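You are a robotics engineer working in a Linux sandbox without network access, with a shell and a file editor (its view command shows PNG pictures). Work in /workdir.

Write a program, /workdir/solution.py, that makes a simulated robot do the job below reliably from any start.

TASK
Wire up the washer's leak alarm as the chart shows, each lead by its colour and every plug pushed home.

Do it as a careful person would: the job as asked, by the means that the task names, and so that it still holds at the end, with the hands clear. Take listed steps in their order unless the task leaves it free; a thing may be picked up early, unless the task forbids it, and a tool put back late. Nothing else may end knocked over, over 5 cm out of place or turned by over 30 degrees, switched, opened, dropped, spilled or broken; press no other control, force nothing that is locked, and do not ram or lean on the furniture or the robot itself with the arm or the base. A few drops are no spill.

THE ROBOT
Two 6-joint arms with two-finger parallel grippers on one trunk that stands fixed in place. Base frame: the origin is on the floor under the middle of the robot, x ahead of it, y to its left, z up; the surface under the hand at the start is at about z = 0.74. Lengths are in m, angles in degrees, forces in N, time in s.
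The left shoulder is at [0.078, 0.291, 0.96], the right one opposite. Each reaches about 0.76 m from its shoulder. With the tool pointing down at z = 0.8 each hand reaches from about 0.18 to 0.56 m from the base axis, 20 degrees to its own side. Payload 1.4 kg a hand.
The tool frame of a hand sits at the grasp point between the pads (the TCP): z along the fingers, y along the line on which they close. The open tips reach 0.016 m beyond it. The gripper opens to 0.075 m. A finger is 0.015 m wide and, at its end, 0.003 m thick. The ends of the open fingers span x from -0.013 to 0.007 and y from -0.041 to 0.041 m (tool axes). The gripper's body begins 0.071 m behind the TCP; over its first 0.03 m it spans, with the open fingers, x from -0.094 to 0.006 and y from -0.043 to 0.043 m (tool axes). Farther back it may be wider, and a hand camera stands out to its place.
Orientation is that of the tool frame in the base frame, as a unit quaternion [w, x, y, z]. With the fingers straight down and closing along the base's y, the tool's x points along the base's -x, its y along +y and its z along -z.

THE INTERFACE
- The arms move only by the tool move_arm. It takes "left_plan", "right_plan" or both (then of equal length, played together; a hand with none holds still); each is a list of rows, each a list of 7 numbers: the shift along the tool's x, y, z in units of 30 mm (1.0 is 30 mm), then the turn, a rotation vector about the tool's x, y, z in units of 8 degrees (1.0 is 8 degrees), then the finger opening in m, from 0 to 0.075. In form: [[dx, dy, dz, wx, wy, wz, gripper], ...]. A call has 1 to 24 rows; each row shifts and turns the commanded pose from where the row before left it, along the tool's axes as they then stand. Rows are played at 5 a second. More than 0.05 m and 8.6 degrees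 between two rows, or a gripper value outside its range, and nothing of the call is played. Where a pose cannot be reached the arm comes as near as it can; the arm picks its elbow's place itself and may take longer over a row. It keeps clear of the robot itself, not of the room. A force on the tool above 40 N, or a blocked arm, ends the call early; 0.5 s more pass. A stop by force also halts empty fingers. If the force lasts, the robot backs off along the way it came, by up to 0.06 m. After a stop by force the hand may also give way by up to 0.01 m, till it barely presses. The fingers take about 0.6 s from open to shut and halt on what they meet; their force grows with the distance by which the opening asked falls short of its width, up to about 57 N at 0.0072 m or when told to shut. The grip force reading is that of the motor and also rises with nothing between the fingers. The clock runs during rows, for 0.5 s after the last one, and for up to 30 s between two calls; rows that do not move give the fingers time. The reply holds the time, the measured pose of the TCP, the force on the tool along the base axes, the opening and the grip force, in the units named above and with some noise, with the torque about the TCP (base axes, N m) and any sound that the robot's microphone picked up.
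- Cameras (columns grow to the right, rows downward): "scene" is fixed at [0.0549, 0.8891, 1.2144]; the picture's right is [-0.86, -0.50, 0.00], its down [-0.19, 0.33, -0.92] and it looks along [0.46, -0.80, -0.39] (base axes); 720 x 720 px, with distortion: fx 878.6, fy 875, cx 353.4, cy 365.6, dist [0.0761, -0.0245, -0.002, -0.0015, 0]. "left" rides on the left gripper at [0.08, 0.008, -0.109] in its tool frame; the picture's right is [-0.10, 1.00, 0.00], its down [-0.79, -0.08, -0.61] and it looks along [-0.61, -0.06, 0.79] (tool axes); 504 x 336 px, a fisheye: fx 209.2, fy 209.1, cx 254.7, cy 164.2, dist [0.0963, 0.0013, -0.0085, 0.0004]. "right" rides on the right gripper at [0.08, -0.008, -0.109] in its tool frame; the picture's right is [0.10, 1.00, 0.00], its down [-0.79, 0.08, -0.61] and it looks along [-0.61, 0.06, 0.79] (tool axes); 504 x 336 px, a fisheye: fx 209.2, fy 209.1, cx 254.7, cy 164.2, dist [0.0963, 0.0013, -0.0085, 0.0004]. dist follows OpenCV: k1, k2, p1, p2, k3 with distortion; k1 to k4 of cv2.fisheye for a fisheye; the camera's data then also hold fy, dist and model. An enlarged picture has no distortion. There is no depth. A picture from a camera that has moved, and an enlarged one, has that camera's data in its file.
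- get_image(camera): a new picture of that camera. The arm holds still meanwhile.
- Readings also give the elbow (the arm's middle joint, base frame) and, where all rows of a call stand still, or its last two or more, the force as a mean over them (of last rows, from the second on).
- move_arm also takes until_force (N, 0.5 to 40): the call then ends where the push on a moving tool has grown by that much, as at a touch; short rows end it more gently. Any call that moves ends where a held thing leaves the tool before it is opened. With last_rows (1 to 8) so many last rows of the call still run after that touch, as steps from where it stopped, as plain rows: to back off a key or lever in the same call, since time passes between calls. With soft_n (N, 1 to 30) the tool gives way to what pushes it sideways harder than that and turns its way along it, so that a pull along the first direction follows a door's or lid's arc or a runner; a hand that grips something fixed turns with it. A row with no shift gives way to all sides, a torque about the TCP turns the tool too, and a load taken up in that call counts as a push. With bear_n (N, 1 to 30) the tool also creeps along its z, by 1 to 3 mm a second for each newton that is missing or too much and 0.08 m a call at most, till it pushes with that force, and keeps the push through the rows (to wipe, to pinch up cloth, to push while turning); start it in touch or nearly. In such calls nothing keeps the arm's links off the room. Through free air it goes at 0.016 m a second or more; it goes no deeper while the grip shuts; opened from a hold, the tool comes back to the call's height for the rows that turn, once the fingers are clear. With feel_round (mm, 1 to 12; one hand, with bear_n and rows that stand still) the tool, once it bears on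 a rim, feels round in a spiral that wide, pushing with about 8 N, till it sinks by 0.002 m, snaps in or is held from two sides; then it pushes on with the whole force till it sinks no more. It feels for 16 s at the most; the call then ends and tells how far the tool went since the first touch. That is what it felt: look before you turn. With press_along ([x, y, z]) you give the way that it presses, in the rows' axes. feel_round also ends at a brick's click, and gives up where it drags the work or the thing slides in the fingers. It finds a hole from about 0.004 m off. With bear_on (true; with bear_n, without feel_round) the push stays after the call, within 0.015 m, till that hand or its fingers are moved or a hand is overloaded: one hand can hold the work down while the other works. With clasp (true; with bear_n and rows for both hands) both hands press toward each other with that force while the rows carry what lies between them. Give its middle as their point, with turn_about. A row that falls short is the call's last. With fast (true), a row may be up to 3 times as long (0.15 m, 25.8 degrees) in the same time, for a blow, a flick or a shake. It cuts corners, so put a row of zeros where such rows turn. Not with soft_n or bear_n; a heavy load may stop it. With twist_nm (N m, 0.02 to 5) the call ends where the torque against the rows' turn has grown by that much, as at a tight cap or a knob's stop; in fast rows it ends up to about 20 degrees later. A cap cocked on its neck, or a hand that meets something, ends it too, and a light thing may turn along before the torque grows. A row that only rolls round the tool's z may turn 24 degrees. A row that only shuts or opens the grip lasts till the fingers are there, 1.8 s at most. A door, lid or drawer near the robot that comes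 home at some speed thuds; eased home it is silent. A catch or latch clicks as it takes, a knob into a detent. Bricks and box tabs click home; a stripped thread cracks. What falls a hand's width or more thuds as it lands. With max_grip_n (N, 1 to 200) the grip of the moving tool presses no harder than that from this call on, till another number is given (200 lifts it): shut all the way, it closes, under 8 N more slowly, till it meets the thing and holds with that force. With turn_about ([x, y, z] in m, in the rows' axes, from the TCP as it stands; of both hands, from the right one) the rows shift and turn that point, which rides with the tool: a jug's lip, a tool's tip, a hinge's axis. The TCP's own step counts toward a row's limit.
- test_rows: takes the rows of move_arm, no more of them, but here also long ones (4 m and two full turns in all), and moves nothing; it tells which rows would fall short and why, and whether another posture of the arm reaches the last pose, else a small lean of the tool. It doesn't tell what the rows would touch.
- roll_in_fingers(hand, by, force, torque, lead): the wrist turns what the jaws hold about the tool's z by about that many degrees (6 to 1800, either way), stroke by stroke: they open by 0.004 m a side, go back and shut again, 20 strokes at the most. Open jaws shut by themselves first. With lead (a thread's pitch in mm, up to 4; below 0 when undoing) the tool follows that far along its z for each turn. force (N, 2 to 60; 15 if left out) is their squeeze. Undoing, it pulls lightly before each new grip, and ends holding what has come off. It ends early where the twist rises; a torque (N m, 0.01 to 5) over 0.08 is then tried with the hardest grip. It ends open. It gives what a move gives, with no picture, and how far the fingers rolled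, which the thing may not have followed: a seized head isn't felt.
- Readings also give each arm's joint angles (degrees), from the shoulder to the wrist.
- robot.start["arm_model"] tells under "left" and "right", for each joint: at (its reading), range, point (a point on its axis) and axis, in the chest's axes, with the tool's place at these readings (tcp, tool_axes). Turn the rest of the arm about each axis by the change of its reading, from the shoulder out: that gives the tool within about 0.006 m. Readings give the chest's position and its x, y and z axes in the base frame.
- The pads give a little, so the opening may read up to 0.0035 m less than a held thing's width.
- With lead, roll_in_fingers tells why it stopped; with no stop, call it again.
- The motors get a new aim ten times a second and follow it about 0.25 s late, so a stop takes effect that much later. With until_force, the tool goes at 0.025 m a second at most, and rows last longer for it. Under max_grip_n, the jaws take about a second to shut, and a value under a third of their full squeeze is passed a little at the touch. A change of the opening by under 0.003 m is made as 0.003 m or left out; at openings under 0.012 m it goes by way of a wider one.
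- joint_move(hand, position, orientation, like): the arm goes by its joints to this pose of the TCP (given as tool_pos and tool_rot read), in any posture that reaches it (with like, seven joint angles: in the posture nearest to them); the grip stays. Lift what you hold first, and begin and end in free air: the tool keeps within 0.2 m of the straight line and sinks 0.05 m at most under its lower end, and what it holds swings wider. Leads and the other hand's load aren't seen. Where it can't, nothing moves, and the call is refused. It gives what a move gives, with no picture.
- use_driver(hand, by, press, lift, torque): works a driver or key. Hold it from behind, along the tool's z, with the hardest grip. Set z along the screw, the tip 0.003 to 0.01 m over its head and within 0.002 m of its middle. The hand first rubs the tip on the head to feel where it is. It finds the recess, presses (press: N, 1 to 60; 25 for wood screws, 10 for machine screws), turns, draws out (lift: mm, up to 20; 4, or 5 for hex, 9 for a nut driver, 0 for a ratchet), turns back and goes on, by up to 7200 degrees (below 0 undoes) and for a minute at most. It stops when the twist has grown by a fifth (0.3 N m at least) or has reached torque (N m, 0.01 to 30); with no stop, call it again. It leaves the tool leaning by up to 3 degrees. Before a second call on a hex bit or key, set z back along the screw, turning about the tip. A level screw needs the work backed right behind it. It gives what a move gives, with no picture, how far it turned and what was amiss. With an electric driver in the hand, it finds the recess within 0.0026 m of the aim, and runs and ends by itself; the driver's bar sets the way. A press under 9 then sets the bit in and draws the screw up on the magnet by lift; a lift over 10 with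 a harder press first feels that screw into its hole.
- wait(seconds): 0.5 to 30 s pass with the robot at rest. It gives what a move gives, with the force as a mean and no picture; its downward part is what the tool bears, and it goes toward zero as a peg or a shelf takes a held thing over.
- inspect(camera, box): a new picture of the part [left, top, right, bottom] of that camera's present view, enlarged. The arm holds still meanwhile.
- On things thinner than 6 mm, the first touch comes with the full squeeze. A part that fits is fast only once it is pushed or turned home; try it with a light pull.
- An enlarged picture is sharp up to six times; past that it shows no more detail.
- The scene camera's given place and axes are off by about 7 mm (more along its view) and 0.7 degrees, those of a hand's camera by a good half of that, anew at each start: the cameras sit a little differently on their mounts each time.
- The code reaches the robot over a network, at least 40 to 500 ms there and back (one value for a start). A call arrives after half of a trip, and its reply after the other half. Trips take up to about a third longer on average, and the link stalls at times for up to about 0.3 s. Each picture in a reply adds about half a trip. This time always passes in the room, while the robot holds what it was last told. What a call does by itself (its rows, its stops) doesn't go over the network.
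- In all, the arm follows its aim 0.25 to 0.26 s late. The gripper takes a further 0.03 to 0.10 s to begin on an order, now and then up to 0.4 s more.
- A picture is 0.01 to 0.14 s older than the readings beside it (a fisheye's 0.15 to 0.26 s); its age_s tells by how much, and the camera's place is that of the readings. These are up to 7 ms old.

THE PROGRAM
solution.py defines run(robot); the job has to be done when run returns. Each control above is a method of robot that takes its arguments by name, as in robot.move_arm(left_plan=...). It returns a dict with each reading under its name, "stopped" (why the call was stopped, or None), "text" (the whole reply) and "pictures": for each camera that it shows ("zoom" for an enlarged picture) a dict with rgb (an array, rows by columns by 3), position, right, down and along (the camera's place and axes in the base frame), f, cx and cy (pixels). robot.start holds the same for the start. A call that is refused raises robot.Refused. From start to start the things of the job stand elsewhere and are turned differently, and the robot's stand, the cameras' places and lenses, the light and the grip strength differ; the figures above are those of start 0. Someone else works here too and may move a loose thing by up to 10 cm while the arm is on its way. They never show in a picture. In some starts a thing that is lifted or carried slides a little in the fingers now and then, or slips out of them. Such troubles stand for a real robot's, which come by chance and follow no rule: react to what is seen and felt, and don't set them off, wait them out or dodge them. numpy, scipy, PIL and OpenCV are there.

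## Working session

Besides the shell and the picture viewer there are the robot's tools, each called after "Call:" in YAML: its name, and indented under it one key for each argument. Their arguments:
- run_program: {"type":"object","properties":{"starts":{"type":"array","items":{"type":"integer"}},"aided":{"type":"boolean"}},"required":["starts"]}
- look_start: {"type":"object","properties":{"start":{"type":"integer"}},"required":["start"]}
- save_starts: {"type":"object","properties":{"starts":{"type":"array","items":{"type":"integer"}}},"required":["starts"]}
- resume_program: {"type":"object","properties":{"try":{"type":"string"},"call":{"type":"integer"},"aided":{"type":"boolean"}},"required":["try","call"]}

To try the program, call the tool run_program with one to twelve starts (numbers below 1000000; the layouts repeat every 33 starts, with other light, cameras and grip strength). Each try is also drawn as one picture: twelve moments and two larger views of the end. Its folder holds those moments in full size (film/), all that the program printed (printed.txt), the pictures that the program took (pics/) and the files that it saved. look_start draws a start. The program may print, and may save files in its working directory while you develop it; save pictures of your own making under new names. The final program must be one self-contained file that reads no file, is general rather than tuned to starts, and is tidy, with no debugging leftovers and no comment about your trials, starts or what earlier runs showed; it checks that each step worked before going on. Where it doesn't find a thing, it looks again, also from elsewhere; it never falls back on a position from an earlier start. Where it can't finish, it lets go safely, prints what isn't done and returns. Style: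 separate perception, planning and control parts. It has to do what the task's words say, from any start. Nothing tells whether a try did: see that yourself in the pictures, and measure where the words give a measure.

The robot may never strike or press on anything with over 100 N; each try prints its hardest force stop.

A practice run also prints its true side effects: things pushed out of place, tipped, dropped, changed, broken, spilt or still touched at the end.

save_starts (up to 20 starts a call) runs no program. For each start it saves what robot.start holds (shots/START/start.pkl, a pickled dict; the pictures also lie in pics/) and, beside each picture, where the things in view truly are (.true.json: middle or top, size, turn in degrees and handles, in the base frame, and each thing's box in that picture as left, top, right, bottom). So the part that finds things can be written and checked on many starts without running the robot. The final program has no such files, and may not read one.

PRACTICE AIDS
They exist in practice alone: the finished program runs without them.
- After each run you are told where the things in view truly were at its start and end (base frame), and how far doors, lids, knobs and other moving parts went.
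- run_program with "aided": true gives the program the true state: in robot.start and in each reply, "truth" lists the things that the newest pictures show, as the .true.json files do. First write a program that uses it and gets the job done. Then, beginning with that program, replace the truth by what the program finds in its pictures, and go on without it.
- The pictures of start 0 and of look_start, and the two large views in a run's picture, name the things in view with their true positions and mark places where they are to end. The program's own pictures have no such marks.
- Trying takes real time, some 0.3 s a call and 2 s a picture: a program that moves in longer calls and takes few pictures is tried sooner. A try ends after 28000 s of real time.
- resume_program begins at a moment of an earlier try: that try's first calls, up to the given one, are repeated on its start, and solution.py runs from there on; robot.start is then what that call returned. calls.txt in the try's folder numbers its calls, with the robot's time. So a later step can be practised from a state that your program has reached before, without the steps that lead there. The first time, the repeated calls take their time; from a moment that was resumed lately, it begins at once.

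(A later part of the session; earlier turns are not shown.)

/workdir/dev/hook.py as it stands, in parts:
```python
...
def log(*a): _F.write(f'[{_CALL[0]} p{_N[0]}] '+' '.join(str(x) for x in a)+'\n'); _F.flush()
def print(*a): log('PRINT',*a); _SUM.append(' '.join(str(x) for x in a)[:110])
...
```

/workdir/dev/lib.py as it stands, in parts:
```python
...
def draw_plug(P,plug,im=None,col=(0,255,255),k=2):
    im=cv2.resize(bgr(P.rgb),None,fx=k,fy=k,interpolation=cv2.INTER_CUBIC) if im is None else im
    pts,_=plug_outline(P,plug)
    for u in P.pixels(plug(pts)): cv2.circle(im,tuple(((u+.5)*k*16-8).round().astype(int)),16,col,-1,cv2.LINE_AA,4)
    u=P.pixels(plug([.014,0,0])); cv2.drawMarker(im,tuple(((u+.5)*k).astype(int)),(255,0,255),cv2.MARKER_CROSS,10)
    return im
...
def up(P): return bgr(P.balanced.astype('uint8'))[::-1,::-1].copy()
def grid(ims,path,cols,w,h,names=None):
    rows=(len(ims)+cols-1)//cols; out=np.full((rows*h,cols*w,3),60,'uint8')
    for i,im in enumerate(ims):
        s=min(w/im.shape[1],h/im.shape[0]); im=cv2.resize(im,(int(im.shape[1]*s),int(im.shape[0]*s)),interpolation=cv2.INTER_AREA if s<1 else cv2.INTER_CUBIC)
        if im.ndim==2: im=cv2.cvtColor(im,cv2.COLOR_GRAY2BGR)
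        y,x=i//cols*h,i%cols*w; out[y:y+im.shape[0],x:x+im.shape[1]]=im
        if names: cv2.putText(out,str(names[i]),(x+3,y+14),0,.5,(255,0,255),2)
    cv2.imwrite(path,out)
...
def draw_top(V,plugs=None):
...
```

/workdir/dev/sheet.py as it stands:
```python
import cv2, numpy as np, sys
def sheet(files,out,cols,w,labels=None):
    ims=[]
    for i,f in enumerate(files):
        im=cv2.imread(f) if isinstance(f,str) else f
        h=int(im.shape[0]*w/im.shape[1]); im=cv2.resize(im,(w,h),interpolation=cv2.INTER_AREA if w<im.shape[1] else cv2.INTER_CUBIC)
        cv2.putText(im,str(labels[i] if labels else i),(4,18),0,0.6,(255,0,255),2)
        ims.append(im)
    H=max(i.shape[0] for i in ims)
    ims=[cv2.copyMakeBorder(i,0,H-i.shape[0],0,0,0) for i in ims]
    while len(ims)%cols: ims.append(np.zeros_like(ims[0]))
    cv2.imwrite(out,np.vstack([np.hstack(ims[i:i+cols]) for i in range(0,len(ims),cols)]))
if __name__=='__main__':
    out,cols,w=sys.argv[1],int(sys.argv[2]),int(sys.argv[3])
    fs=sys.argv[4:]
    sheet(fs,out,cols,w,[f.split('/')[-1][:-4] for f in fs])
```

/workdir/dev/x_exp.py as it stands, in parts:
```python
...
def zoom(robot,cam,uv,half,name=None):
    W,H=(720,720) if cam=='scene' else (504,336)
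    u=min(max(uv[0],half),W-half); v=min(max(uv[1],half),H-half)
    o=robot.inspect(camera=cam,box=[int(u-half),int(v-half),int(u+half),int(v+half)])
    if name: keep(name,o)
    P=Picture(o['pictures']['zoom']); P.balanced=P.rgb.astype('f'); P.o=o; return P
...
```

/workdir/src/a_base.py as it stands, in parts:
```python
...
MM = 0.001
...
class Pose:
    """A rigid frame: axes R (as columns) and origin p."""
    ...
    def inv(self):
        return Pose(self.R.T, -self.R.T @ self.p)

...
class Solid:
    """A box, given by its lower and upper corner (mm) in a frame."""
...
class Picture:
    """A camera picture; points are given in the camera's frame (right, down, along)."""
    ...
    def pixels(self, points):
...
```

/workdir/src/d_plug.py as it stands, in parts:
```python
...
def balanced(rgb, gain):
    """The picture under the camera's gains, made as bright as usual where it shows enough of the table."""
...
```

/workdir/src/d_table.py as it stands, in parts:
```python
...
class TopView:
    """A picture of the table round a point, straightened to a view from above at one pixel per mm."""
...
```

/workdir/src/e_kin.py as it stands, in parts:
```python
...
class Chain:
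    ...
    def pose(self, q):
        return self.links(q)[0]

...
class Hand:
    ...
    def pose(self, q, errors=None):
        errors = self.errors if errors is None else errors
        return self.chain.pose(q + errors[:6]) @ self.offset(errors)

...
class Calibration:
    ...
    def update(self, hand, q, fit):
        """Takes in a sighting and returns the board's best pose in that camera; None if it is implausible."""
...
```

Call:
run_program:
  starts: [0,2]

```text
start 0: the program ran to its end; ended at 778 s after 432 calls; force stops 0; side effects: none; picture: runs/023_start0/film.png
truly, at the start (base frame, m): blue lead middle [0.24, 0.174, 0.743]; blue plug middle [0.358, 0.201, 0.747], turned -99.0 degrees; blue plug middle [0.343, 0.111, 0.747], turned -99.0 degrees; red lead middle [0.402, 0.45, 0.743]; red plug middle [0.523, 0.459, 0.747], turned -108.0 degrees; red plug middle [0.494, 0.372, 0.747], turned -108.0 degrees; yellow lead middle [0.26, -0.032, 0.744]; yellow plug middle [0.369, 0.02, 0.747], turned -83.0 degrees; yellow plug middle [0.374, -0.065, 0.747], turned -85.0 degrees; green lead middle [0.307, 0.041, 0.743]; green plug middle [0.433, 0.065, 0.747], turned -103.0 degrees; green plug middle [0.398, -0.027, 0.747], turned -96.0 degrees; black lead middle [0.562, -0.363, 0.743]; black plug middle [0.661, -0.297, 0.747], turned -79.0 degrees; black plug middle [0.678, -0.388, 0.747], turned -79.0 degrees
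truly, at the end (base frame, m): blue lead middle [0.367, 0.21, 0.759]; blue plug middle [0.474, 0.282, 0.778], turned -90.0 degrees; blue plug middle [0.474, 0.136, 0.778], turned -90.0 degrees; red lead middle [0.402, 0.45, 0.743]; red plug middle [0.523, 0.459, 0.747], turned -108.0 degrees; red plug middle [0.494, 0.372, 0.747], turned -108.0 degrees; yellow lead middle [0.364, -0.046, 0.756]; yellow plug middle [0.474, -0.087, 0.778], turned -91.0 degrees; yellow plug middle [0.386, 0.068, 0.748], turned -40.0 degrees; green lead middle [0.382, -0.113, 0.762]; green plug middle [0.473, 0.016, 0.778], turned -89.0 degrees; green plug middle [0.473, -0.243, 0.778], turned -91.0 degrees; black lead middle [0.562, -0.363, 0.743]; black plug middle [0.661, -0.297, 0.747], turned -79.0 degrees; black plug middle [0.678, -0.388, 0.747], turned -79.0 degrees
home 5 | Trying again: the yellow plug did not go into the siren socket | Trying again: stopped in row 12 (right hand): the arm was blocked (hand on something outside); the commanded p | again sensor | Trying again: stopped in row 12 (right hand): the arm was blocked (hand on something outside); the commanded p | again sensor | Trying again: stopped in row 19 (right hand): the arm was blocked (hand on something outside); the commanded p | again sensor | Trying again: stopped in row 11 (right hand): the arm was blocked (hand on something outside); the commanded p | again sensor | Trying again: stopped in row 24 (left hand): the arm was blocked; the commanded pose is now the measured one  | again contr

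start 2: the program ran to its end; ended at 569 s after 296 calls; force stops 2, the hardest at 40 N; side effects: none; picture: runs/023_start2/film.png
truly, at the start (base frame, m): blue lead middle [0.359, 0.264, 0.743]; blue plug middle [0.473, 0.305, 0.747], turned -93.0 degrees; blue plug middle [0.469, 0.213, 0.747], turned -93.0 degrees; red lead middle [0.498, 0.446, 0.743]; red plug middle [0.565, 0.546, 0.747], turned -56.0 degrees; red plug middle [0.616, 0.47, 0.747], turned -56.0 degrees; yellow lead middle [0.301, -0.067, 0.743]; yellow plug middle [0.418, -0.037, 0.747], turned -98.0 degrees; yellow plug middle [0.406, -0.128, 0.747], turned -98.0 degrees; green lead middle [0.349, 0.103, 0.743]; green plug middle [0.458, 0.154, 0.747], turned -87.0 degrees; green plug middle [0.463, 0.063, 0.747], turned -87.0 degrees; black lead middle [0.393, -0.4, 0.743]; black plug middle [0.464, -0.304, 0.747], turned -59.0 degrees; black plug middle [0.511, -0.383, 0.747], turned -59.0 degrees
truly, at the end (base frame, m): blue lead middle [0.359, 0.264, 0.743]; blue plug middle [0.473, 0.305, 0.747], turned -93.0 degrees; blue plug middle [0.469, 0.213, 0.747], turned -93.0 degrees; red lead middle [0.498, 0.446, 0.743]; red plug middle [0.565, 0.546, 0.747], turned -56.0 degrees; red plug middle [0.616, 0.47, 0.747], turned -56.0 degrees; yellow lead middle [0.301, -0.067, 0.743]; yellow plug middle [0.418, -0.037, 0.747], turned -96.0 degrees; yellow plug middle [0.406, -0.128, 0.747], turned -98.0 degrees; green lead middle [0.437, -0.061, 0.771]; green plug middle [0.523, -0.193, 0.778], turned -91.0 degrees; green plug middle [0.522, 0.066, 0.778], turned -89.0 degrees; black lead middle [0.399, -0.178, 0.769]; black plug middle [0.467, -0.284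, 0.747], turned 50.0 degrees; black plug middle [0.52, -0.115, 0.779], turned -90.0 degrees
home 3 | Trying again: stopped in row 13 (left hand): the force on the tool passed its limit at 40 N (the readings are  | again controller sensor | shift green | Trying again: stopped in row 8 (right hand): the force on the tool passed its limit at 40 N (the readings are  | again sensor | Trying again: stopped in row 12 (right hand): the arm was blocked (hand on something outside); the commanded p | again sensor | Trying again: stopped in row 12 (right hand): the arm was blocked (hand on something outside); the commanded p | again sensor | Trying again: stopped in row 11 (right hand): the arm was blocked (hand on something outside); the commanded p | again sensor | Trying again: stopped in row 12 (ri
```

```bash
cd /workdir && wc -l src/*.py | tail -9; cut -c1-210 runs/023_start0/log.txt | grep -v "ROBOT" | head -150
```

```text
   64 src/b_model.py
  141 src/c_face.py
  258 src/d_plug.py
  140 src/d_table.py
  148 src/e_kin.py
  211 src/f_plan.py
  146 src/g_arm.py
  420 src/h_job.py
 1663 total
[2 p1]   fit_fingers [-7.6 -0.9  2.3]
[5 p2]   fit_fingers [-0.6 -3.5 -4.9]
[9 p4]   locate_face 39 marks [' siren', 'sensor', ' power', 'siren', 'attery', 'sensor'] e 0.51
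[11 p5]   locate_face 33 marks [' valve', 'r cold', 'er hot', ' siren', 'sensor', ' power'] e 0.87
[14 p6]   locate_face 27 marks [' valve', ' valve', 'er hot'] e 0.72
[16 p7]   locate_face 31 marks ['r cold', 'er hot', ' siren', 'sensor', ' power', 'siren'] e 0.60
[20 p9]   survey [0.34 0.18] gre 0.414,-0.027 -8 s1.42 c0.00; yel 0.384,0.021 8 s1.41 c0.00; gre 0.443,0.067 -12 s1.41 c0.00; red 0.511,0.379 -16 s1.40 c0.00; blu 0.358,0.112 -8 s1.37 c0.00; blu 0.372,0.203 -8 
[23 p10]   survey [ 0.34 -0.08] gre 0.436,0.059 -12 s1.40 c0.00; yel 0.384,-0.072 8 s1.39 c0.00; blu 0.350,0.103 -8 s1.35 c0.00
[23 p10] connect ===== yellow -> siren right [ 0.384 -0.072] yaw 8 tilt 30 behind 0.000
[25 p11]   measure_plug [ 0.3864 -0.0696  0.7479] [ 5.6 -0.9 -0.1] d [-8.3 -2.   1. ] q 1.00 1.00 1.00
[26 p11]   settle [ 1.3  0.6 -0. ] [ 0.  -0.1 -0.3]
[28 p11]   grip w 12.4 z 20.3 aim-z [-3.7 -1.4 -8.5]
[30 p12]   fit_held [-14.2   0.3  22.7] -27.8 from [-14.5   0.   22.9] -30.1 q 0.89 1.00 0.64 dtip [-0.3  0.3  0.7]
[33 p13]   fit_held [-14.2   0.2  22.6] -27.7 from [-14.2   0.3  22.7] -27.8 q 1.00 1.00 0.58 dtip [-0.  -0.1  0. ]
[34 p14]   locate_face 22 marks ['sensor', ' power', 'siren', 'attery'] e 0.90
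[39 p14]   settle [ 0.2 -0.1 -0.2] [ 0.1  0.  -0.1]
[40 p14]   press F 4 
[40 p14]   gap 11.0 front [0.1 0.8] ypr [ 0.2 -0. ] w 12.4
[42 p15]   fit_held [-14.2   0.2  22.6] -27.8 from [-14.2   0.2  22.6] -27.7 q 1.00 1.00 0.62 dtip [-0.  0. -0.]
[43 p16]   locate_face 22 marks ['sensor', ' power', 'siren', 'attery'] e 0.97
[45 p16]   settle [ 0.6 -0.1 -0.1] [-0.2  0.1 -0. ]
[46 p16]   press F 4 
[46 p16]   gap 12.9 front [0.5 1.4] ypr [0.2 0.7] w 12.4
[48 p17]   fit_held [-14.2   0.2  22.6] -28.1 from [-14.2   0.2  22.6] -27.8 q 1.00 1.00 0.54 dtip [ 0.  -0.  -0.1]
[49 p18]   locate_face 21 marks ['sensor', ' power', 'siren', 'attery'] e 0.95
[52 p18]   settle [-0.2 -0.4 -0.3] [ 0.   0.2 -0.2]
[53 p18]   press F 4 
[53 p18]   gap 11.1 front [0.5 0.4] ypr [0.1 0.3] w 12.4
[55 p19]   fit_held [-14.1   0.2  22.5] -27.3 from [-14.2   0.2  22.6] -28.1 q 1.00 1.00 0.59 dtip [-0.1  0.   0.3]
[56 p20]   locate_face 23 marks ['sensor', ' power', 'siren', 'attery'] e 0.95
[57 p20]   settle [ 1.3 -0.   0.1] [ 0.  -0.3 -0.1]
[58 p20]   press F 4 
[58 p20]   gap 11.1 front [0.6 1.3] ypr [0.1 0.2] w 12.4
[60 p21]   fit_held [-14.1   0.3  22.5] -27.2 from [-14.1   0.2  22.5] -27.3 q 1.00 1.00 0.60 dtip [-0.  0.  0.]
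[61 p22]   locate_face 23 marks ['sensor', ' power', 'siren', 'attery'] e 0.91
[66 p22]   settle [-0.1  0.7 -0. ] [-0.1 -0.1 -0.1]
[67 p22]   press F 4 
[67 p22]   gap 13.4 front [0.8 1.3] ypr [0.3 0.7] w 12.4
[69 p23]   fit_held [-14.1   0.2  22.6] -28.0 from [-14.1   0.3  22.5] -27.2 q 1.00 1.00 0.56 dtip [ 0.  -0.  -0.3]
[70 p24]   locate_face 22 marks ['sensor', ' power', 'siren', 'attery'] e 0.91
[75 p24]   settle [ 0.4 -0.6 -0.4] [-0.1 -0.1 -0. ]
[76 p24]   press F 4 
[76 p24]   gap 11.9 front [0.1 0.8] ypr [0.3 0.4] w 12.4
[78 p25]   fit_held [-14.1   0.2  22.5] -27.5 from [-14.1   0.2  22.6] -28.0 q 1.00 1.00 0.58 dtip [-0.1  0.   0.2]
[79 p26]   locate_face 23 marks ['sensor', ' power', 'siren', 'attery'] e 0.89
[84 p26]   settle [1.5 0.8 0.6] [ 0.1 -0.1 -0.1]
[85 p26]   press F 4 
[85 p26]   gap 15.3 front [-0.  -5.3] ypr [0.2 1.2] w 12.4
[87 p27]   fit_held [-14.1   0.2  22.6] -28.1 from [-14.1   0.2  22.5] -27.5 q 1.00 1.00 0.56 dtip [ 0.  -0.  -0.2]
[88 p28]   locate_face 22 marks ['sensor', ' power', 'siren', 'attery'] e 0.92
[89 p28]   settle [ 1.3  0.3 -0.2] [ 0.  -0.3 -0.2]
[90 p28]   press F 4 
[90 p28]   gap 12.4 front [0.7 1.3] ypr [0.2 0.6] w 12.4
[93 p28] PRINT Trying again: the yellow plug did not go into the siren socket
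[96 p29]   survey [0.4  0.02] yel 0.413,-0.091 4 s1.42 c0.00; gre 0.415,-0.027 -8 s1.42 c0.00; yel 0.394,0.029 24 s1.42 c0.00; gre 0.452,0.066 -12 s1.41 c0.00; blu 0.374,0.206 -8 s1.39 c0.01; blu 0.358,0.114 -8
[96 p29] connect ===== green -> sensor right [ 0.415 -0.027] yaw -8 tilt 30 behind 0.000
[99 p30]   measure_plug [ 0.4165 -0.0288  0.7468] [-6.1 -5.9 -0. ] d [ 1.7  1.1 -0.1] q 1.00 1.00 1.00
[101 p30]   settle [-0.   1.1 -0.2] [-0.1 -0.1  0.2]
[103 p30]   grip w 12.4 z 20.9 aim-z [ -5.   -3.4 -12.6]
[105 p31]   fit_held [-13.4   0.3  23.6] -25.6 from [-12.3   0.   25.1] -30.5 q 1.00 1.00 0.72 dtip [0.2 0.3 3.1]
[108 p32]   fit_held [-13.4   0.4  23.6] -25.6 from [-13.4   0.3  23.6] -25.6 q 1.00 1.00 0.68 dtip [-0.   0.   0.1]
[109 p33]   locate_face 12 marks ['attery', 'sensor', 'sensor'] e 1.07
[110 p33]   settle [0.5 0.4 0.4] [ 0.1 -0.  -0.1]
[111 p33]   press F 4 
[111 p33]   gap 10.1 front [1.1 1. ] ypr [0.1 0.1] w 12.4
[111 p33]   gap 10.1 front [1.1 1. ] ypr [0.1 0.1] w 12.4
[112 p33]   press F 12.0 
[112 p33]   gap 4.9 front [ 0.6 -0.1] ypr [-0.1 -0.2] w 12.4
[113 p33]   press F 17.0 
[113 p33]   gap 4.8 front [1.2 0.1] ypr [-0.1 -0.1] w 12.4
[116 p33] PRINT Trying again: stopped in row 12 (right hand): the arm was blocked (hand on something outside); the commanded pose is now the measured one 
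[116 p33] push_again ===== green sensor
[118 p34]   locate_face 14 marks ['attery'] e 0.66
[118 p34]   measure_gap 4.9
[120 p35]   locate_face 10 marks ['attery'] e 0.72
[122 p35]   settle [-1.3 -0.2 -0.3] [ 0.1  0.4 -0. ]
[124 p35]   grip w 12.8 z 46.4 aim-z [-6.   1.8 -7.3]
[124 p35]   gap 4.9 front [0.6 0.1] ypr [-0.4 -0.2] w 12.8
[125 p35]   press F 12.0 
[125 p35]   gap 4.5 front [-0.4  0.5] ypr [-0.2  0.8] w 12.8
[126 p35]   press F 17.0 
[126 p35]   gap 4.1 front [-1.2  0.5] ypr [-0.3  0.2] w 12.8
[129 p35] PRINT Trying again: stopped in row 12 (right hand): the arm was blocked (hand on something outside); the commanded pose is now the measured one 
[129 p35] push_again ===== green sensor
[131 p36]   locate_face 14 marks ['attery'] e 0.68
[131 p36]   measure_gap 4.9
[133 p37]   locate_face 10 marks ['attery'] e 0.69
[134 p37]   settle [ 0.7  0.3 -2. ] [-0.2  0.3  0. ]
[136 p37]   grip w 12.8 z 45.6 aim-z [-5.2 -0.2 -6.6]
[136 p37]   gap 4.9 front [-0.6  0. ] ypr [-0.4 -0.2] w 12.8
[137 p37]   press F 12.0 
[137 p37]   gap 4.1 front [-0.8  0.3] ypr [0.  0.4] w 12.8
[138 p37]   press F 17.0 
[138 p37]   gap 3.0 front [-0.7 -0.1] ypr [-0.2 -0.1] w 12.8
[141 p37] PRINT Trying again: stopped in row 19 (right hand): the arm was blocked (hand on something outside); the commanded pose is now the measured one 
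[141 p37] push_again ===== green sensor
[143 p38]   locate_face 14 marks ['attery'] e 0.68
[143 p38]   measure_gap 3.2
[145 p39]   locate_face 10 marks ['attery'] e 0.70
[146 p39]   settle [ 0.8 -1.  -1.2] [ 0.2 -0.2 -0.3]
[148 p39]   grip w 12.8 z 46.0 aim-z [-4.8 -1.6 -7.2]
[148 p39]   gap 3.2 front [1.4 0. ] ypr [ 0.  -0.1] w 12.8
[149 p39]   press F 12.0 
[149 p39]   gap 3.5 front [1.4 0.3] ypr [0.  0.5] w 12.8
[150 p39]   press F 17.0 
[150 p39]   gap 2.4 front [1.  0.1] ypr [-0.  -0.2] w 12.8
[153 p39] PRINT Trying again: stopped in row 11 (right hand): the arm was blocked (hand on something outside); the commanded pose is now the measured one 
[153 p39] push_again ===== green sensor
[155 p40]   locate_face 14 marks ['attery'] e 0.68
[155 p40]   measure_gap 3.0
[157 p41]   locate_face 10 marks ['attery'] e 0.70
[160 p41]   settle [2.7 0.4 1.2] [-0.  -0.1  0.1]
[162 p41]   grip w 12.8 z 45.3 aim-z [-3.  -1.3 -6.7]
[162 p41]   gap 3.0 front [-0.9  0. ] ypr [-0.4 -0.1] w 12.8
[163 p41]   press F 12.0 
[163 p41]   gap 2.0 front [-0.2  0.4] ypr [ 0.2 -0.1] w 12.8
[164 p41]   press F 17.0 heard: snap
[164 p41]   gap 1.0 front [ 0.9 -0.1] ypr [-0.1 -0.5] w 12.8
[168 p42]   locate_face 14 marks ['attery'] e 0.67
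[168 p42]   measure_gap 1.3
[170 p43]   survey [ 0.39 -0.01] yel 0.395,-0.020 8 s1.42 c0.10; yel 0.420,-0.089 8 s1.42 c0.00; gre 0.428,0.051 52 s1.41 c0.00; blu 0.354,0.114 -8 s1.37 c0.00; blu 0.368,0.206 -8 s1.36 c0.06
[170 p43] connect ===== green -> controller sensor left [0.428 0.051] yaw 52 tilt 30 behind 0.000
[173 p44]   measure_plug [0.4312 0.0583 0.7493] [51.1 -7.9 -0.1] d [-5.2 -6.4  2.4] q 1.00 1.00 1.00
[174 p44]   settle [0.6 1.  0.7] [0.2 0.2 0. ]
[176 p44]   grip w 12.6 z 20.4 aim-z [-2.9  1.5 -7.6]
[178 p45]   fit_held [-13.3  -0.2  21.7] -22.0 from [-13.5   0.   22.8] -30.3 q 1.00 1.00 0.87 dtip [-0.9 -0.2  2.8]
[181 p46]   fit_held [-13.3  -0.1  21.7] -22.3 from [-13.3  -0.2  21.7] -22.0 q 1.00 1.00 0.90 dtip [-0.   0.  -0.1]
[182 p47]   locate_face 19 marks ['r cold', 'er hot', ' siren', 'siren'] e 0.70
[184 p47]   settle [ 1.2  0.4 -0.4] [ 0.4 -0.1  0.1]
[185 p47]   press F 4 
[185 p47]   gap 10.2 front [-1.2  1.8] ypr [-0.   0.1] w 12.4
[185 p47]   gap 10.2 front [-1.2  1.8] ypr [-0.   0.1] w 12.4
[186 p47]   press F 12.0 
[186 p47]   gap 9.8 front [-1.2  3. ] ypr [-0.5  1. ] w 12.4
[187 p47]   press F 17.0 
[187 p47]   gap 9.9 front [-1.7  4.4] ypr [-0.7  1.3] w 12.4
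[188 p47]   press F 22.0 
[188 p47]   gap 9.8 front [-1.7  4.4] ypr [-0.8  1. ] w 12.4
[191 p47] PRINT Trying again: stopped in row 24 (left hand): the arm was blocked; the commanded pose is now the measured one 
[191 p47] push_again ===== green controller sensor
[193 p48]   locate_face 26 marks ['er hot', ' siren', 'sensor', ' power', 'siren'] e 0.60
[193 p48]   measure_gap NONE
[196 p49]   locate_face NONE
[199 p50]   locate_face 29 marks ['er hot', ' siren', 'sensor', ' power', 'siren'] e 0.61
[199 p50]   measure_gap NONE
[201 p51]   survey [0.4  0.05] yel 0.432,-0.041 -4 s1.43 c0.08; yel 0.424,-0.090 12 s1.42 c0.00; blu 0.360,0.114 -8 s1.38 c0.00; blu 0.370,0.206 -8 s1.38 c0.00; gre 0.466,0.011 36 s1.17 c0.02; bla 0.211,0.005 -
[201 p51] connect ===== green -> controller sensor left [0.466 0.011] yaw 36 tilt 36 behind 0.000
[203 p52]   measure_plug [0.475  0.0226 0.749 ] [36.3 -3.5 -0. ] d [-1.2 -1.2  2.1] q 1.00 1.00 1.00
[206 p52]   settle [ -3.3   4.1 -10.4] [ 1.4  1.2 -0.5]
[208 p52]   grip w 12.2 z 23.3 aim-z [-0.4 -1.1 -9.8]
```

```bash
cd /workdir && cat >> dev/lib.py <<'E'
class Run:
    def __init__(s,name):
        s.dir=glob.glob(f'/workdir/runs/{name}')[0]; s.start,s.log,s.state=pickle.load(open(s.dir+'/log.pkl','rb'))
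        s.files=sorted(glob.glob(s.dir+'/pics/*zoom.png')); s.meta={e[2]:e for e in s.log if e[0]=='look'}; s.off=len(s.files)-len(s.meta)
    def pic(s,n):
        _,call,_,side,gain,d=s.meta[n]; P=Picture.__new__(Picture); P.__dict__.update({k:s.un(v) for k,v in d.items()})
        P.rgb=cv2.imread(s.files[n-1+s.off])[...,::-1].copy(); P.balanced=balanced(P.rgb,gain); P.side=side; P.call=call; return P
    def un(s,o):
        if isinstance(o,tuple):
            if o[0]=='pose': return Pose(o[1],o[2])
            if o[0]=='pic': return s.pic(o[1])
            if o[0]=='solid': return Solid(Pose(o[1],o[2]),o[3])
        if isinstance(o,list): return [s.un(v) for v in o]
        if isinstance(o,dict): return {k:s.un(v) for k,v in o.items()}
        return o
    def calls(s,name,pics=None):
        def ser(a):
            for v in a:
                if isinstance(v,tuple) and v[0]=='pic': return v[1]
                if isinstance(v,list) and ser(v): return ser(v)
        for e in s.log:
            if e[0]==name and (pics is None or ser(e[2]) in pics): yield ser(e[2]),s.un(e[2]),s.un(e[3])
def crop_plug(P,plug,k=2,half=30):
    im=draw_plug(P,plug,k=k); c=P.pixels(plug([-.012,0,0]))*k; h=int(half*MM*P.focal[0]/plug.p[2]*k)
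    return cv2.getRectSubPix(im,(2*h,2*h),tuple(map(float,c)))[::-1,::-1].copy()
E
cat > dev/vfit.py <<'E'
from lib import *
R=Run(sys.argv[1]); want=[int(a) for a in sys.argv[2:]]; ims={}
for n,a,r in R.calls('measure_plug',want): ims[n]=crop_plug(a[0],a[0].pose.inv@r['pose'],3,24)
for n,a,r in R.calls('fit_held',want): ims[n]=crop_plug(a[0],a[2]@r['pose'],3,24)
for n,a,r in R.calls('measure_gap',want): ims[n]=crop_plug(a[0],a[2]@Pose(p=[-(r or 0),0,0]),3,45)
for n,a,r in R.calls('__init__',want):
    if n not in ims: ims[n]=draw_top(TopView(*a[1:]))
for n in want:
    if n not in ims: ims[n]=up(R.pic(n))
c=min(len(want),4 if len(want)>6 else 3); w=1500//max(c,3)
grid([ims[n] for n in want],'view/a.png',c,w,w,want)
E
python dev/vfit.py 023_start0 11 12 13 30 31 32 44 45 46
```

```text
(no output)
```

View /workdir/view/a.png

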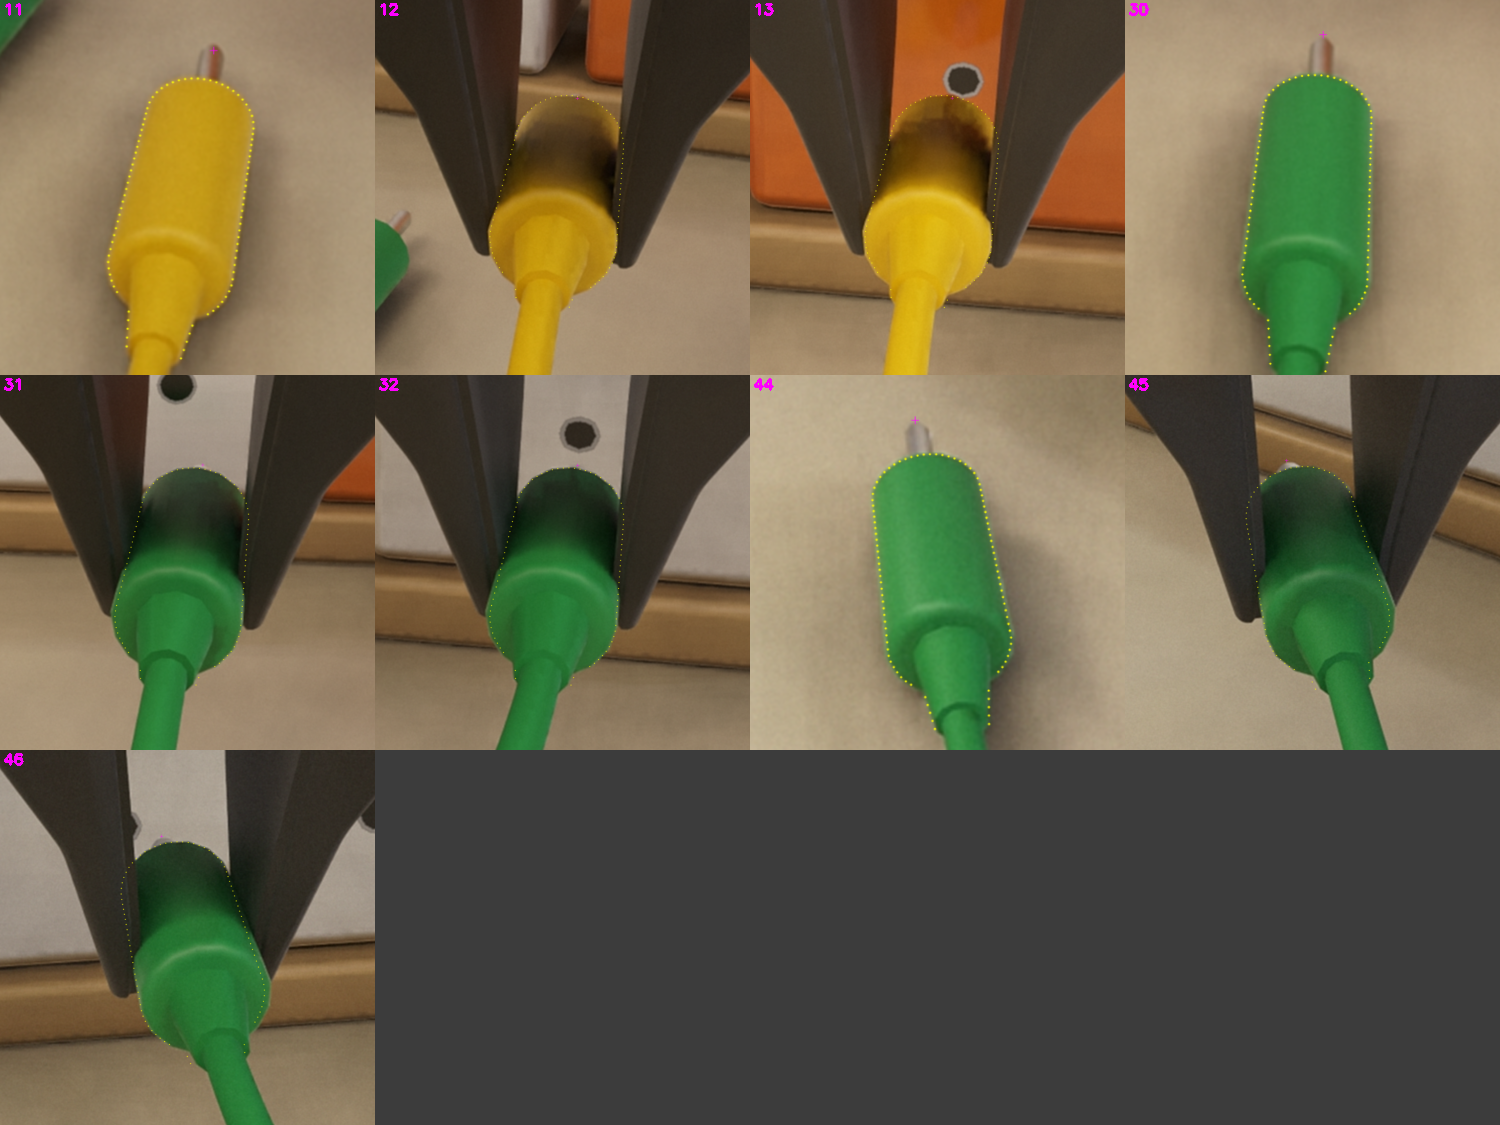

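```bash
cd /workdir && python - <<'E'
import json,collections
C=collections.defaultdict(collections.Counter)
for s in range(33):
    for c in('scene','left','right'):
        for t in json.load(open(f'shots/{s}/pics/000_{c}.true.json'))['things']:
            if 'plug' in t['name']: C[t['name']][(tuple(t['size']),t['tilt'],tuple(t['foot_top_z']))]+=1
for k,v in C.items(): print(k,v.most_common(8))
E
cut -c1-170 runs/023_start0/log.txt | grep -v "ROBOT\|survey\|locate_face\|settle" | sed -n '106,200p'
```

```text
blue plug [(((0.014, 0.014, 0.05), 90, (0.74, 0.754)), 171), (((0.014, 0.014, 0.05), 90, (0.739, 0.755)), 12), (((0.014, 0.014, 0.05), 92, (0.739, 0.756)), 3), (((0.014, 0.014, 0.05), 89, (0.739, 0.755)), 3), (((0.014, 0.014, 0.05), 89, (0.74, 0.755)), 3), (((0.014, 0.014, 0.05), 87, (0.739, 0.756)), 3), (((0.014, 0.014, 0.05), 88, (0.739, 0.755)), 3)]
red plug [(((0.014, 0.014, 0.05), 90, (0.74, 0.754)), 198)]
yellow plug [(((0.014, 0.014, 0.05), 90, (0.74, 0.754)), 171), (((0.014, 0.014, 0.05), 90, (0.739, 0.755)), 18), (((0.014, 0.014, 0.05), 90, (0.739, 0.754)), 3), (((0.014, 0.014, 0.05), 89, (0.74, 0.755)), 3), (((0.014, 0.014, 0.05), 89, (0.739, 0.756)), 3)]
green plug [(((0.014, 0.014, 0.05), 90, (0.74, 0.754)), 177), (((0.014, 0.014, 0.05), 90, (0.739, 0.755)), 15), (((0.014, 0.014, 0.05), 90, (0.739, 0.754)), 6)]
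black plug [(((0.014, 0.014, 0.046), 90, (0.74, 0.754)), 198)]
[222 p56]   fit_held [-10.2  -0.1  27.2] -31.1 from [-10.2  -0.1  27.3] -31.6 q 1.00 1.00 0.84 dtip [-0.1 -0.   0.2]
[229 p57]   press F 4 
[229 p57]   gap 9.6 front [0.6 0.2] ypr [0.1 0.4] w 12.2
[229 p57]   gap 9.6 front [0.6 0.2] ypr [0.1 0.4] w 12.2
[230 p57]   press F 12.0 
[230 p57]   gap 0.3 front [-0.  -2.2] ypr [-0.1 -0.2] w 12.4
[231 p57]   press F 17.0 heard: snap
[231 p57]   gap -2.8 front [-0.1 -3.1] ypr [-0.  -1.6] w 12.4
[235 p58]   measure_gap 0.6
[249 p63] connect ===== black -> controller power left [0.205 0.354] yaw 96 tilt 30 behind 0.000
[251 p63] PRINT Trying again: the left arm did not get where it was sent
[253 p64] connect ===== blue -> cold valve left [0.373 0.204] yaw -8 tilt 30 behind 0.000
[255 p65]   measure_plug [0.3786 0.2002 0.7455] [-9.1 -2.3  0.1] d [-4.   1.5 -1.4] q 1.00 1.00 1.00
[258 p65]   grip w 12.4 z 15.9 aim-z [-1.2  1.5 -3. ]
[260 p66]   fit_held [-14.8   0.1  21.8] -28.0 from [-15.4   0.   21.5] -30.0 q 1.00 1.00 0.82 dtip [-0.4  0.1 -0.1]
[263 p67]   fit_held [-14.8   0.1  21.8] -28.2 from [-14.8   0.1  21.8] -28.0 q 1.00 1.00 0.87 dtip [ 0.  -0.  -0.1]
[270 p68]   press F 4 
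[270 p68]   gap 10.6 front [-0.8  1.1] ypr [-0.2  0.4] w 12.4
[272 p69]   fit_held [-14.8   0.1  21.9] -28.3 from [-14.8   0.1  21.8] -28.2 q 1.00 1.00 0.92 dtip [ 0.  -0.  -0.1]
[276 p70]   press F 4 
[276 p70]   gap 10.5 front [0.5 0.4] ypr [-0.2 -0.1] w 12.4
[278 p71]   fit_held [-14.8   0.1  21.9] -28.2 from [-14.8   0.1  21.9] -28.3 q 1.00 1.00 0.86 dtip [0. 0. 0.]
[282 p72]   press F 4 
[282 p72]   gap 11.4 front [ 0.  -1.3] ypr [0.1 0.3] w 12.4
[284 p73]   fit_held [-14.8   0.1  21.9] -28.1 from [-14.8   0.1  21.9] -28.2 q 1.00 1.00 0.88 dtip [0. 0. 0.]
[288 p74]   press F 4 
[288 p74]   gap 10.5 front [-0.4  2.1] ypr [-0.1  0.2] w 12.4
[290 p75]   fit_held [-14.8   0.1  21.9] -28.2 from [-14.8   0.1  21.9] -28.1 q 1.00 1.00 0.87 dtip [ 0.  -0.  -0.1]
[297 p76]   press F 4 
[297 p76]   gap 10.0 front [0.5 0. ] ypr [-0.2 -0.1] w 12.4
[297 p76]   gap 10.0 front [0.5 0. ] ypr [-0.2 -0.1] w 12.4
[298 p76]   press F 12.0 heard: snap
[298 p76]   gap -3.1 front [-0.2 -1.4] ypr [-0.3 -1.9] w 12.4
[302 p77]   measure_gap -0.1
[304 p78] connect ===== blue -> controller cold left [0.361 0.112] yaw -48 tilt 30 behind 0.000
[306 p79]   measure_plug [0.3627 0.0986 0.7459] [-49.4  -2.2   0.1] d [-2.3  4.  -1. ] q 1.00 1.00 1.00
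[309 p79]   grip w 12.6 z 16.5 aim-z [-0.1  3.  -5.1]
[311 p80]   fit_held [-14.5   0.1  21.9] -27.8 from [-15.3   0.   21.5] -29.9 q 1.00 1.00 0.95 dtip [-0.5  0.1 -0.3]
[314 p81]   fit_held [-14.5   0.1  21.9] -27.6 from [-14.5   0.1  21.9] -27.8 q 1.00 1.00 0.93 dtip [-0.  -0.   0.1]
[319 p82]   press F 4 
[319 p82]   gap 9.2 front [-0.3 -0.3] ypr [0.  0.2] w 12.4
[319 p82]   gap 9.2 front [-0.3 -0.3] ypr [0.  0.2] w 12.4
[320 p82]   press F 12.0 
[320 p82]   gap 2.9 front [-0.3 -0.9] ypr [-0.2 -0.1] w 12.4
[321 p82]   press F 17.0 heard: snap
[321 p82]   gap -1.8 front [-1.1 -2.1] ypr [-0.1 -0.9] w 12.4
[325 p83]   measure_gap -0.3
[328 p84] connect ===== yellow -> siren right [ 0.43  -0.052] yaw -8 tilt 30 behind 0.000
[330 p85]   measure_plug [ 0.4319 -0.0536  0.7489] [-9.   5.1 -0. ] d [-9.2  0.8  2. ] q 1.00 1.00 1.00
[335 p85]   grip w 12.4 z 23.0 aim-z [-4.6 -2.2 -7.9]
[337 p86]   fit_held [-10.6   0.3  24.7] -34.2 from [-13.1   0.   22.7] -30.6 q 1.00 1.00 0.58 dtip [-1.2  0.3 -3.8]
[340 p87]   fit_held [-10.5   0.2  24.7] -33.9 from [-10.6   0.3  24.7] -34.2 q 1.00 1.00 0.56 dtip [-0.1 -0.   0.1]
[347 p88]   press F 4 
[347 p88]   gap 10.5 front [0.2 0.3] ypr [0.1 0.6] w 12.4
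[347 p88]   gap 10.5 front [0.2 0.3] ypr [0.1 0.6] w 12.4
[348 p88]   press F 12.0 heard: snap
[348 p88]   gap 1.2 front [ 1.7 -0.7] ypr [ 0.1 -0.2] w 12.4
[352 p89]   measure_gap 0.2
[354 p90] connect ===== yellow -> controller siren left [ 0.413 -0.097] yaw 16 tilt 30 behind 0.000
[357 p91]   measure_plug [ 0.423  -0.0911  0.7521] [18.9 -1.7 -0. ] d [-11.5  -1.4   5.2] q 1.00 1.00 1.00
[360 p91]   grip w 12.4 z 25.9 aim-z [ -4.5   5.7 -11.4]
[362 p92]   fit_held [-10.2   0.1  23.8] -27.8 from [-11.4   0.   23.2] -30.8 q 0.93 0.80 0.79 dtip [-0.8  0.1 -0.4]
[365 p93]   fit_held [-10.2   0.2  23.9] -28.1 from [-10.2   0.1  23.8] -27.8 q 1.00 0.80 0.79 dtip [ 0.   0.  -0.1]
[371 p94]   press F 4 
[371 p94]   gap 11.4 front [0.  1.2] ypr [-0.1  0.5] w 12.4
[373 p95]   fit_held [-10.2   0.3  24. ] -27.9 from [-10.2   0.2  23.9] -28.1 q 1.00 0.80 0.86 dtip [0.  0.1 0. ]
[380 p96]   press F 4 
[380 p96]   gap 11.3 front [0.1 1.4] ypr [-0.2  0.4] w 12.4
[382 p97]   fit_held [-10.1   0.3  24.3] -29.2 from [-10.2   0.3  24. ] -27.9 q 1.00 1.00 0.78 dtip [ 0.   0.  -0.7]
[387 p98]   press F 4 
[387 p98]   gap 11.2 front [0.6 0.9] ypr [-0.2  0.6] w 12.4
[389 p99]   fit_held [-10.2   0.3  24.3] -28.8 from [-10.1   0.3  24.3] -29.2 q 1.00 1.00 0.84 dtip [0.1 0.  0.1]
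[396 p100]   press F 4 
[396 p100]   gap 10.9 front [0.4 1.1] ypr [-0.2  0.4] w 12.4
[398 p101]   fit_held [-10.2   0.3  24.4] -28.8 from [-10.2   0.3  24.3] -28.8 q 1.00 1.00 0.86 dtip [ 0.1  0.  -0. ]
[404 p102]   press F 4 
[404 p102]   gap 10.9 front [0.5 1.5] ypr [-0.4  0.4] w 12.4
[406 p103]   fit_held [-10.2   0.3  24.5] -29.5 from [-10.2   0.3  24.4] -28.8 q 1.00 1.00 0.80 dtip [ 0.1 -0.  -0.3]
[413 p104]   press F 4 
[413 p104]   gap 11.4 front [0.2 0.1] ypr [-0.1  0.5] w 12.4
[415 p105]   fit_held [-10.4   0.3  24.5] -28.9 from [-10.2   0.3  24.5] -29.5 q 1.00 1.00 0.79 dtip [0.1 0.  0.3]
[422 p106]   press F 4 
[422 p106]   gap 15.3 front [ 0.6 -3.5] ypr [-0.3  1.2] w 12.4
[424 p107]   fit_held [-10.4   0.3  24.5] -28.4 from [-10.4   0.3  24.5] -28.9 q 1.00 1.00 0.80 dtip [0.  0.  0.1]
[428 p108]   press F 4 
[428 p108]   gap 11.7 front [0.  1.4] ypr [-0.2  0.6] w 12.4
[431 p108] PRINT Trying again: the yellow plug did not go into the controller siren socket
```

```bash
cd /workdir && cut -c1-200 runs/023_start2/log.txt | grep -v "survey\|locate_face\|settle" | uniq | head -90; grep ROBOT runs/023_start0/log.txt | cut -c1-330 | sed -n '1,3p;9,14p'
```

```text
[2 p1]   fit_fingers [-3.6 -8.6 12.2]
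[5 p2]   fit_fingers [ 2.4 -2.4  8.9]
[23 p10] connect ===== green -> controller sensor left [0.453 0.067] yaw 4 tilt 30 behind 0.000
[26 p11]   measure_plug [0.4648 0.0663 0.745 ] [ 3.1 -4.9  0.1] d [-2.9  1.3 -1.9] q 1.00 1.00 1.00
[29 p11]   grip w 12.5 z 19.2 aim-z [ -1.6   2.8 -10.9]
[31 p12]   fit_held [-14.1  -0.2  24.3] -26.5 from [-13.3   0.   25.4] -30.1 q 0.93 1.00 0.82 dtip [ 0.1 -0.2  2.3]
[34 p13]   fit_held [-14.   -0.3  24.4] -27.2 from [-14.1  -0.2  24.3] -26.5 q 1.00 1.00 0.87 dtip [-0.1 -0.  -0.4]
[40 p14]   press F 4 
[40 p14]   gap 9.2 front [-0.3 -0. ] ypr [0.2 0.2] w 12.5
[41 p14]   press F 12.0 
[41 p14]   gap 2.7 front [-0.2 -1.2] ypr [0.2 0.4] w 12.5
[42 p14]   press F 17.0 
[42 p14]   gap 1.7 front [ 0.1 -0.9] ypr [-0.   0.1] w 12.5
[43 p14]   press F 22.0 
[43 p14]   gap 1.2 front [-0.3 -1.3] ypr [-0.1 -0.5] w 12.2
[44 p14]   ROBOT move_arm stopped in row 13 (left hand): the force on the tool passed its limit at 40 N (the readings are from after the stop); the commanded pose is now the measured one ['stops so fa
[45 p14]   ROBOT move_arm None ['stops so far: 1, the hardest at 40 N']
[46 p14]   ROBOT move_arm None ['stops so far: 1, the hardest at 40 N']
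[46 p14] PRINT Trying again: stopped in row 13 (left hand): the force on the tool passed its limit at 40 N (the readings are from after the stop); the commanded pose is now the measured one 
[46 p14] push_again ===== green controller sensor
[47 p14]   ROBOT move_arm None ['stops so far: 1, the hardest at 40 N']
[48 p15]   measure_gap 3.4
[49 p15]   ROBOT move_arm None ['stops so far: 1, the hardest at 40 N']
[51 p16]   ROBOT move_arm None ['stops so far: 1, the hardest at 40 N']
[52 p16]   ROBOT move_arm None ['stops so far: 1, the hardest at 40 N']
[53 p16]   ROBOT move_arm None ['stops so far: 1, the hardest at 40 N']
[53 p16]   grip w 12.5 z 47.9 aim-z [-3.9  1.5 -9.2]
[53 p16]   gap 3.4 front [1. 0.] ypr [ 0.1 -0.1] w 12.5
[54 p16]   ROBOT move_arm None ['stops so far: 1, the hardest at 40 N']
[54 p16]   press F 12.0 
[54 p16]   gap 2.0 front [3.1 0.4] ypr [-0.2  0. ] w 12.5
[55 p16]   ROBOT move_arm None ['stops so far: 1, the hardest at 40 N']
[55 p16]   press F 17.0 heard: snap
[55 p16]   gap 0.2 front [3.5 0.5] ypr [ 0.1 -0.5] w 12.5
[56 p16]   ROBOT move_arm None ['stops so far: 1, the hardest at 40 N']
[57 p16]   ROBOT move_arm None ['stops so far: 1, the hardest at 40 N']
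[58 p16]   ROBOT move_arm None ['stops so far: 1, the hardest at 40 N']
[59 p17]   measure_gap 1.3
[60 p17]   ROBOT move_arm None ['stops so far: 1, the hardest at 40 N']
[61 p18] shift ===== green left [0.454 0.162] yaw 4 tilt 15 behind 0.000 TO left [0.426 0.109] yaw 4 tilt 15 behind 0.000
[62 p18]   ROBOT move_arm None ['stops so far: 1, the hardest at 40 N']
[63 p19]   measure_plug [0.4617 0.1624 0.7435] [ 2.9 -2.9 -0. ] d [-3.7 -1.2 -3.4] q 1.00 0.57 0.93
[64 p19]   ROBOT move_arm None ['stops so far: 1, the hardest at 40 N']
[65 p19]   ROBOT move_arm None ['stops so far: 1, the hardest at 40 N']
[66 p19]   ROBOT move_arm None ['stops so far: 1, the hardest at 40 N']
[67 p19]   ROBOT move_arm None ['stops so far: 1, the hardest at 40 N']
[68 p19]   ROBOT move_arm None ['stops so far: 1, the hardest at 40 N']
[68 p19]   grip w 13.0 z 19.6 aim-z [ -6.9   0.3 -15.6]
[69 p19]   ROBOT move_arm None ['stops so far: 1, the hardest at 40 N']
[70 p19]   ROBOT move_arm None ['stops so far: 1, the hardest at 40 N']
[71 p19]   ROBOT move_arm None ['stops so far: 1, the hardest at 40 N']
[72 p19]   ROBOT move_arm None ['stops so far: 1, the hardest at 40 N']
[73 p19]   ROBOT move_arm None ['stops so far: 1, the hardest at 40 N']
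[74 p19]   ROBOT move_arm None ['stops so far: 1, the hardest at 40 N']
[75 p20] connect ===== green -> sensor right [0.432 0.118] yaw 8 tilt 30 behind 0.000
[76 p20]   ROBOT move_arm None ['stops so far: 1, the hardest at 40 N']
[77 p20]   ROBOT move_arm None ['stops so far: 1, the hardest at 40 N']
[78 p21]   measure_plug [0.4367 0.1229 0.7451] [10.2 -4.1 -0.1] d [-4.8 -1.3 -1.8] q 1.00 1.00 1.00
[79 p21]   ROBOT move_arm None ['stops so far: 1, the hardest at 40 N']
[80 p21]   ROBOT move_arm None ['stops so far: 1, the hardest at 40 N']
[81 p21]   ROBOT move_arm None ['stops so far: 1, the hardest at 40 N']
[82 p21]   ROBOT move_arm None ['stops so far: 1, the hardest at 40 N']
[82 p21]   grip w 12.8 z 18.8 aim-z [ -3.3  -2.1 -13. ]
[83 p21]   ROBOT move_arm None ['stops so far: 1, the hardest at 40 N']
[84 p22]   fit_held [-12.7   0.2  24. ] -25.9 from [-13.    0.   24.5] -30.2 q 1.00 1.00 0.75 dtip [-0.5  0.2  1.3]
[85 p22]   ROBOT move_arm None ['stops so far: 1, the hardest at 40 N']
[86 p22]   ROBOT move_arm None ['stops so far: 1, the hardest at 40 N']
[87 p23]   fit_held [-12.7   0.2  24. ] -26.1 from [-12.7   0.2  24. ] -25.9 q 1.00 1.00 0.88 dtip [-0. -0. -0.]
[89 p24]   ROBOT move_arm None ['stops so far: 1, the hardest at 40 N']
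[90 p24]   ROBOT move_arm None ['stops so far: 1, the hardest at 40 N']
[91 p24]   ROBOT move_arm None ['stops so far: 1, the hardest at 40 N']
[92 p24]   ROBOT move_arm None ['stops so far: 1, the hardest at 40 N']
[93 p24]   ROBOT move_arm None ['stops so far: 1, the hardest at 40 N']
[94 p24]   ROBOT move_arm None ['stops so far: 1, the hardest at 40 N']
[94 p24]   press F 4 
[94 p24]   gap 12.6 front [-0.1 -1. ] ypr [0.2 0.6] w 12.8
[95 p24]   ROBOT move_arm None ['stops so far: 1, the hardest at 40 N']
[96 p25]   fit_held [-12.7   0.2  24. ] -26.2 from [-12.7   0.2  24. ] -26.1 q 1.00 1.00 0.87 dtip [-0. -0. -0.]
[98 p26]   ROBOT move_arm None ['stops so far: 1, the hardest at 40 N']
[99 p26]   ROBOT move_arm None ['stops so far: 1, the hardest at 40 N']
[100 p26]   ROBOT move_arm None ['stops so far: 1, the hardest at 40 N']
[101 p26]   ROBOT move_arm None ['stops so far: 1, the hardest at 40 N']
[102 p26]   ROBOT move_arm None ['stops so far: 1, the hardest at 40 N']
[103 p26]   ROBOT move_arm None ['stops so far: 1, the hardest at 40 N']
[103 p26]   press F 4 
[103 p26]   gap 12.8 front [ 1.1 -1.9] ypr [0.3 0.5] w 12.8
[104 p26]   ROBOT move_arm None ['stops so far: 1, the hardest at 40 N']
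[105 p27]   fit_held [-12.7   0.2  24. ] -26.2 from [-12.7   0.2  24. ] -26.2 q 1.00 1.00 0.89 dtip [-0. -0.  0.]
[107 p28]   ROBOT move_arm None ['stops so far: 1, the hardest at 40 N']
[108 p28]   ROBOT move_arm None ['stops so far: 1, the hardest at 40 N']
[114 p33]   ROBOT move_arm stopped in row 12 (right hand): the arm was blocked (hand on something outside); the commanded pose is now the measured one ['stops so far: 1', 'stopped in row 12 (right hand): the arm was blocked (hand on something outside); the commanded pose is now the measured one']
[115 p33]   ROBOT move_arm None ['stops so far: 1']
[116 p33]   ROBOT move_arm None ['stops so far: 1']
[124 p35]   ROBOT move_arm None ['stops so far: 1']
[125 p35]   ROBOT move_arm None ['stops so far: 1']
[126 p35]   ROBOT move_arm None ['stops so far: 1']
[127 p35]   ROBOT move_arm stopped in row 12 (right hand): the arm was blocked (hand on something outside); the commanded pose is now the measured one ['stops so far: 2', 'stopped in row 12 (right hand): the arm was blocked (hand on something outside); the commanded pose is now the measured one']
[128 p35]   ROBOT move_arm None ['stops so far: 2']
[129 p35]   ROBOT move_arm None ['stops so far: 2']
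```

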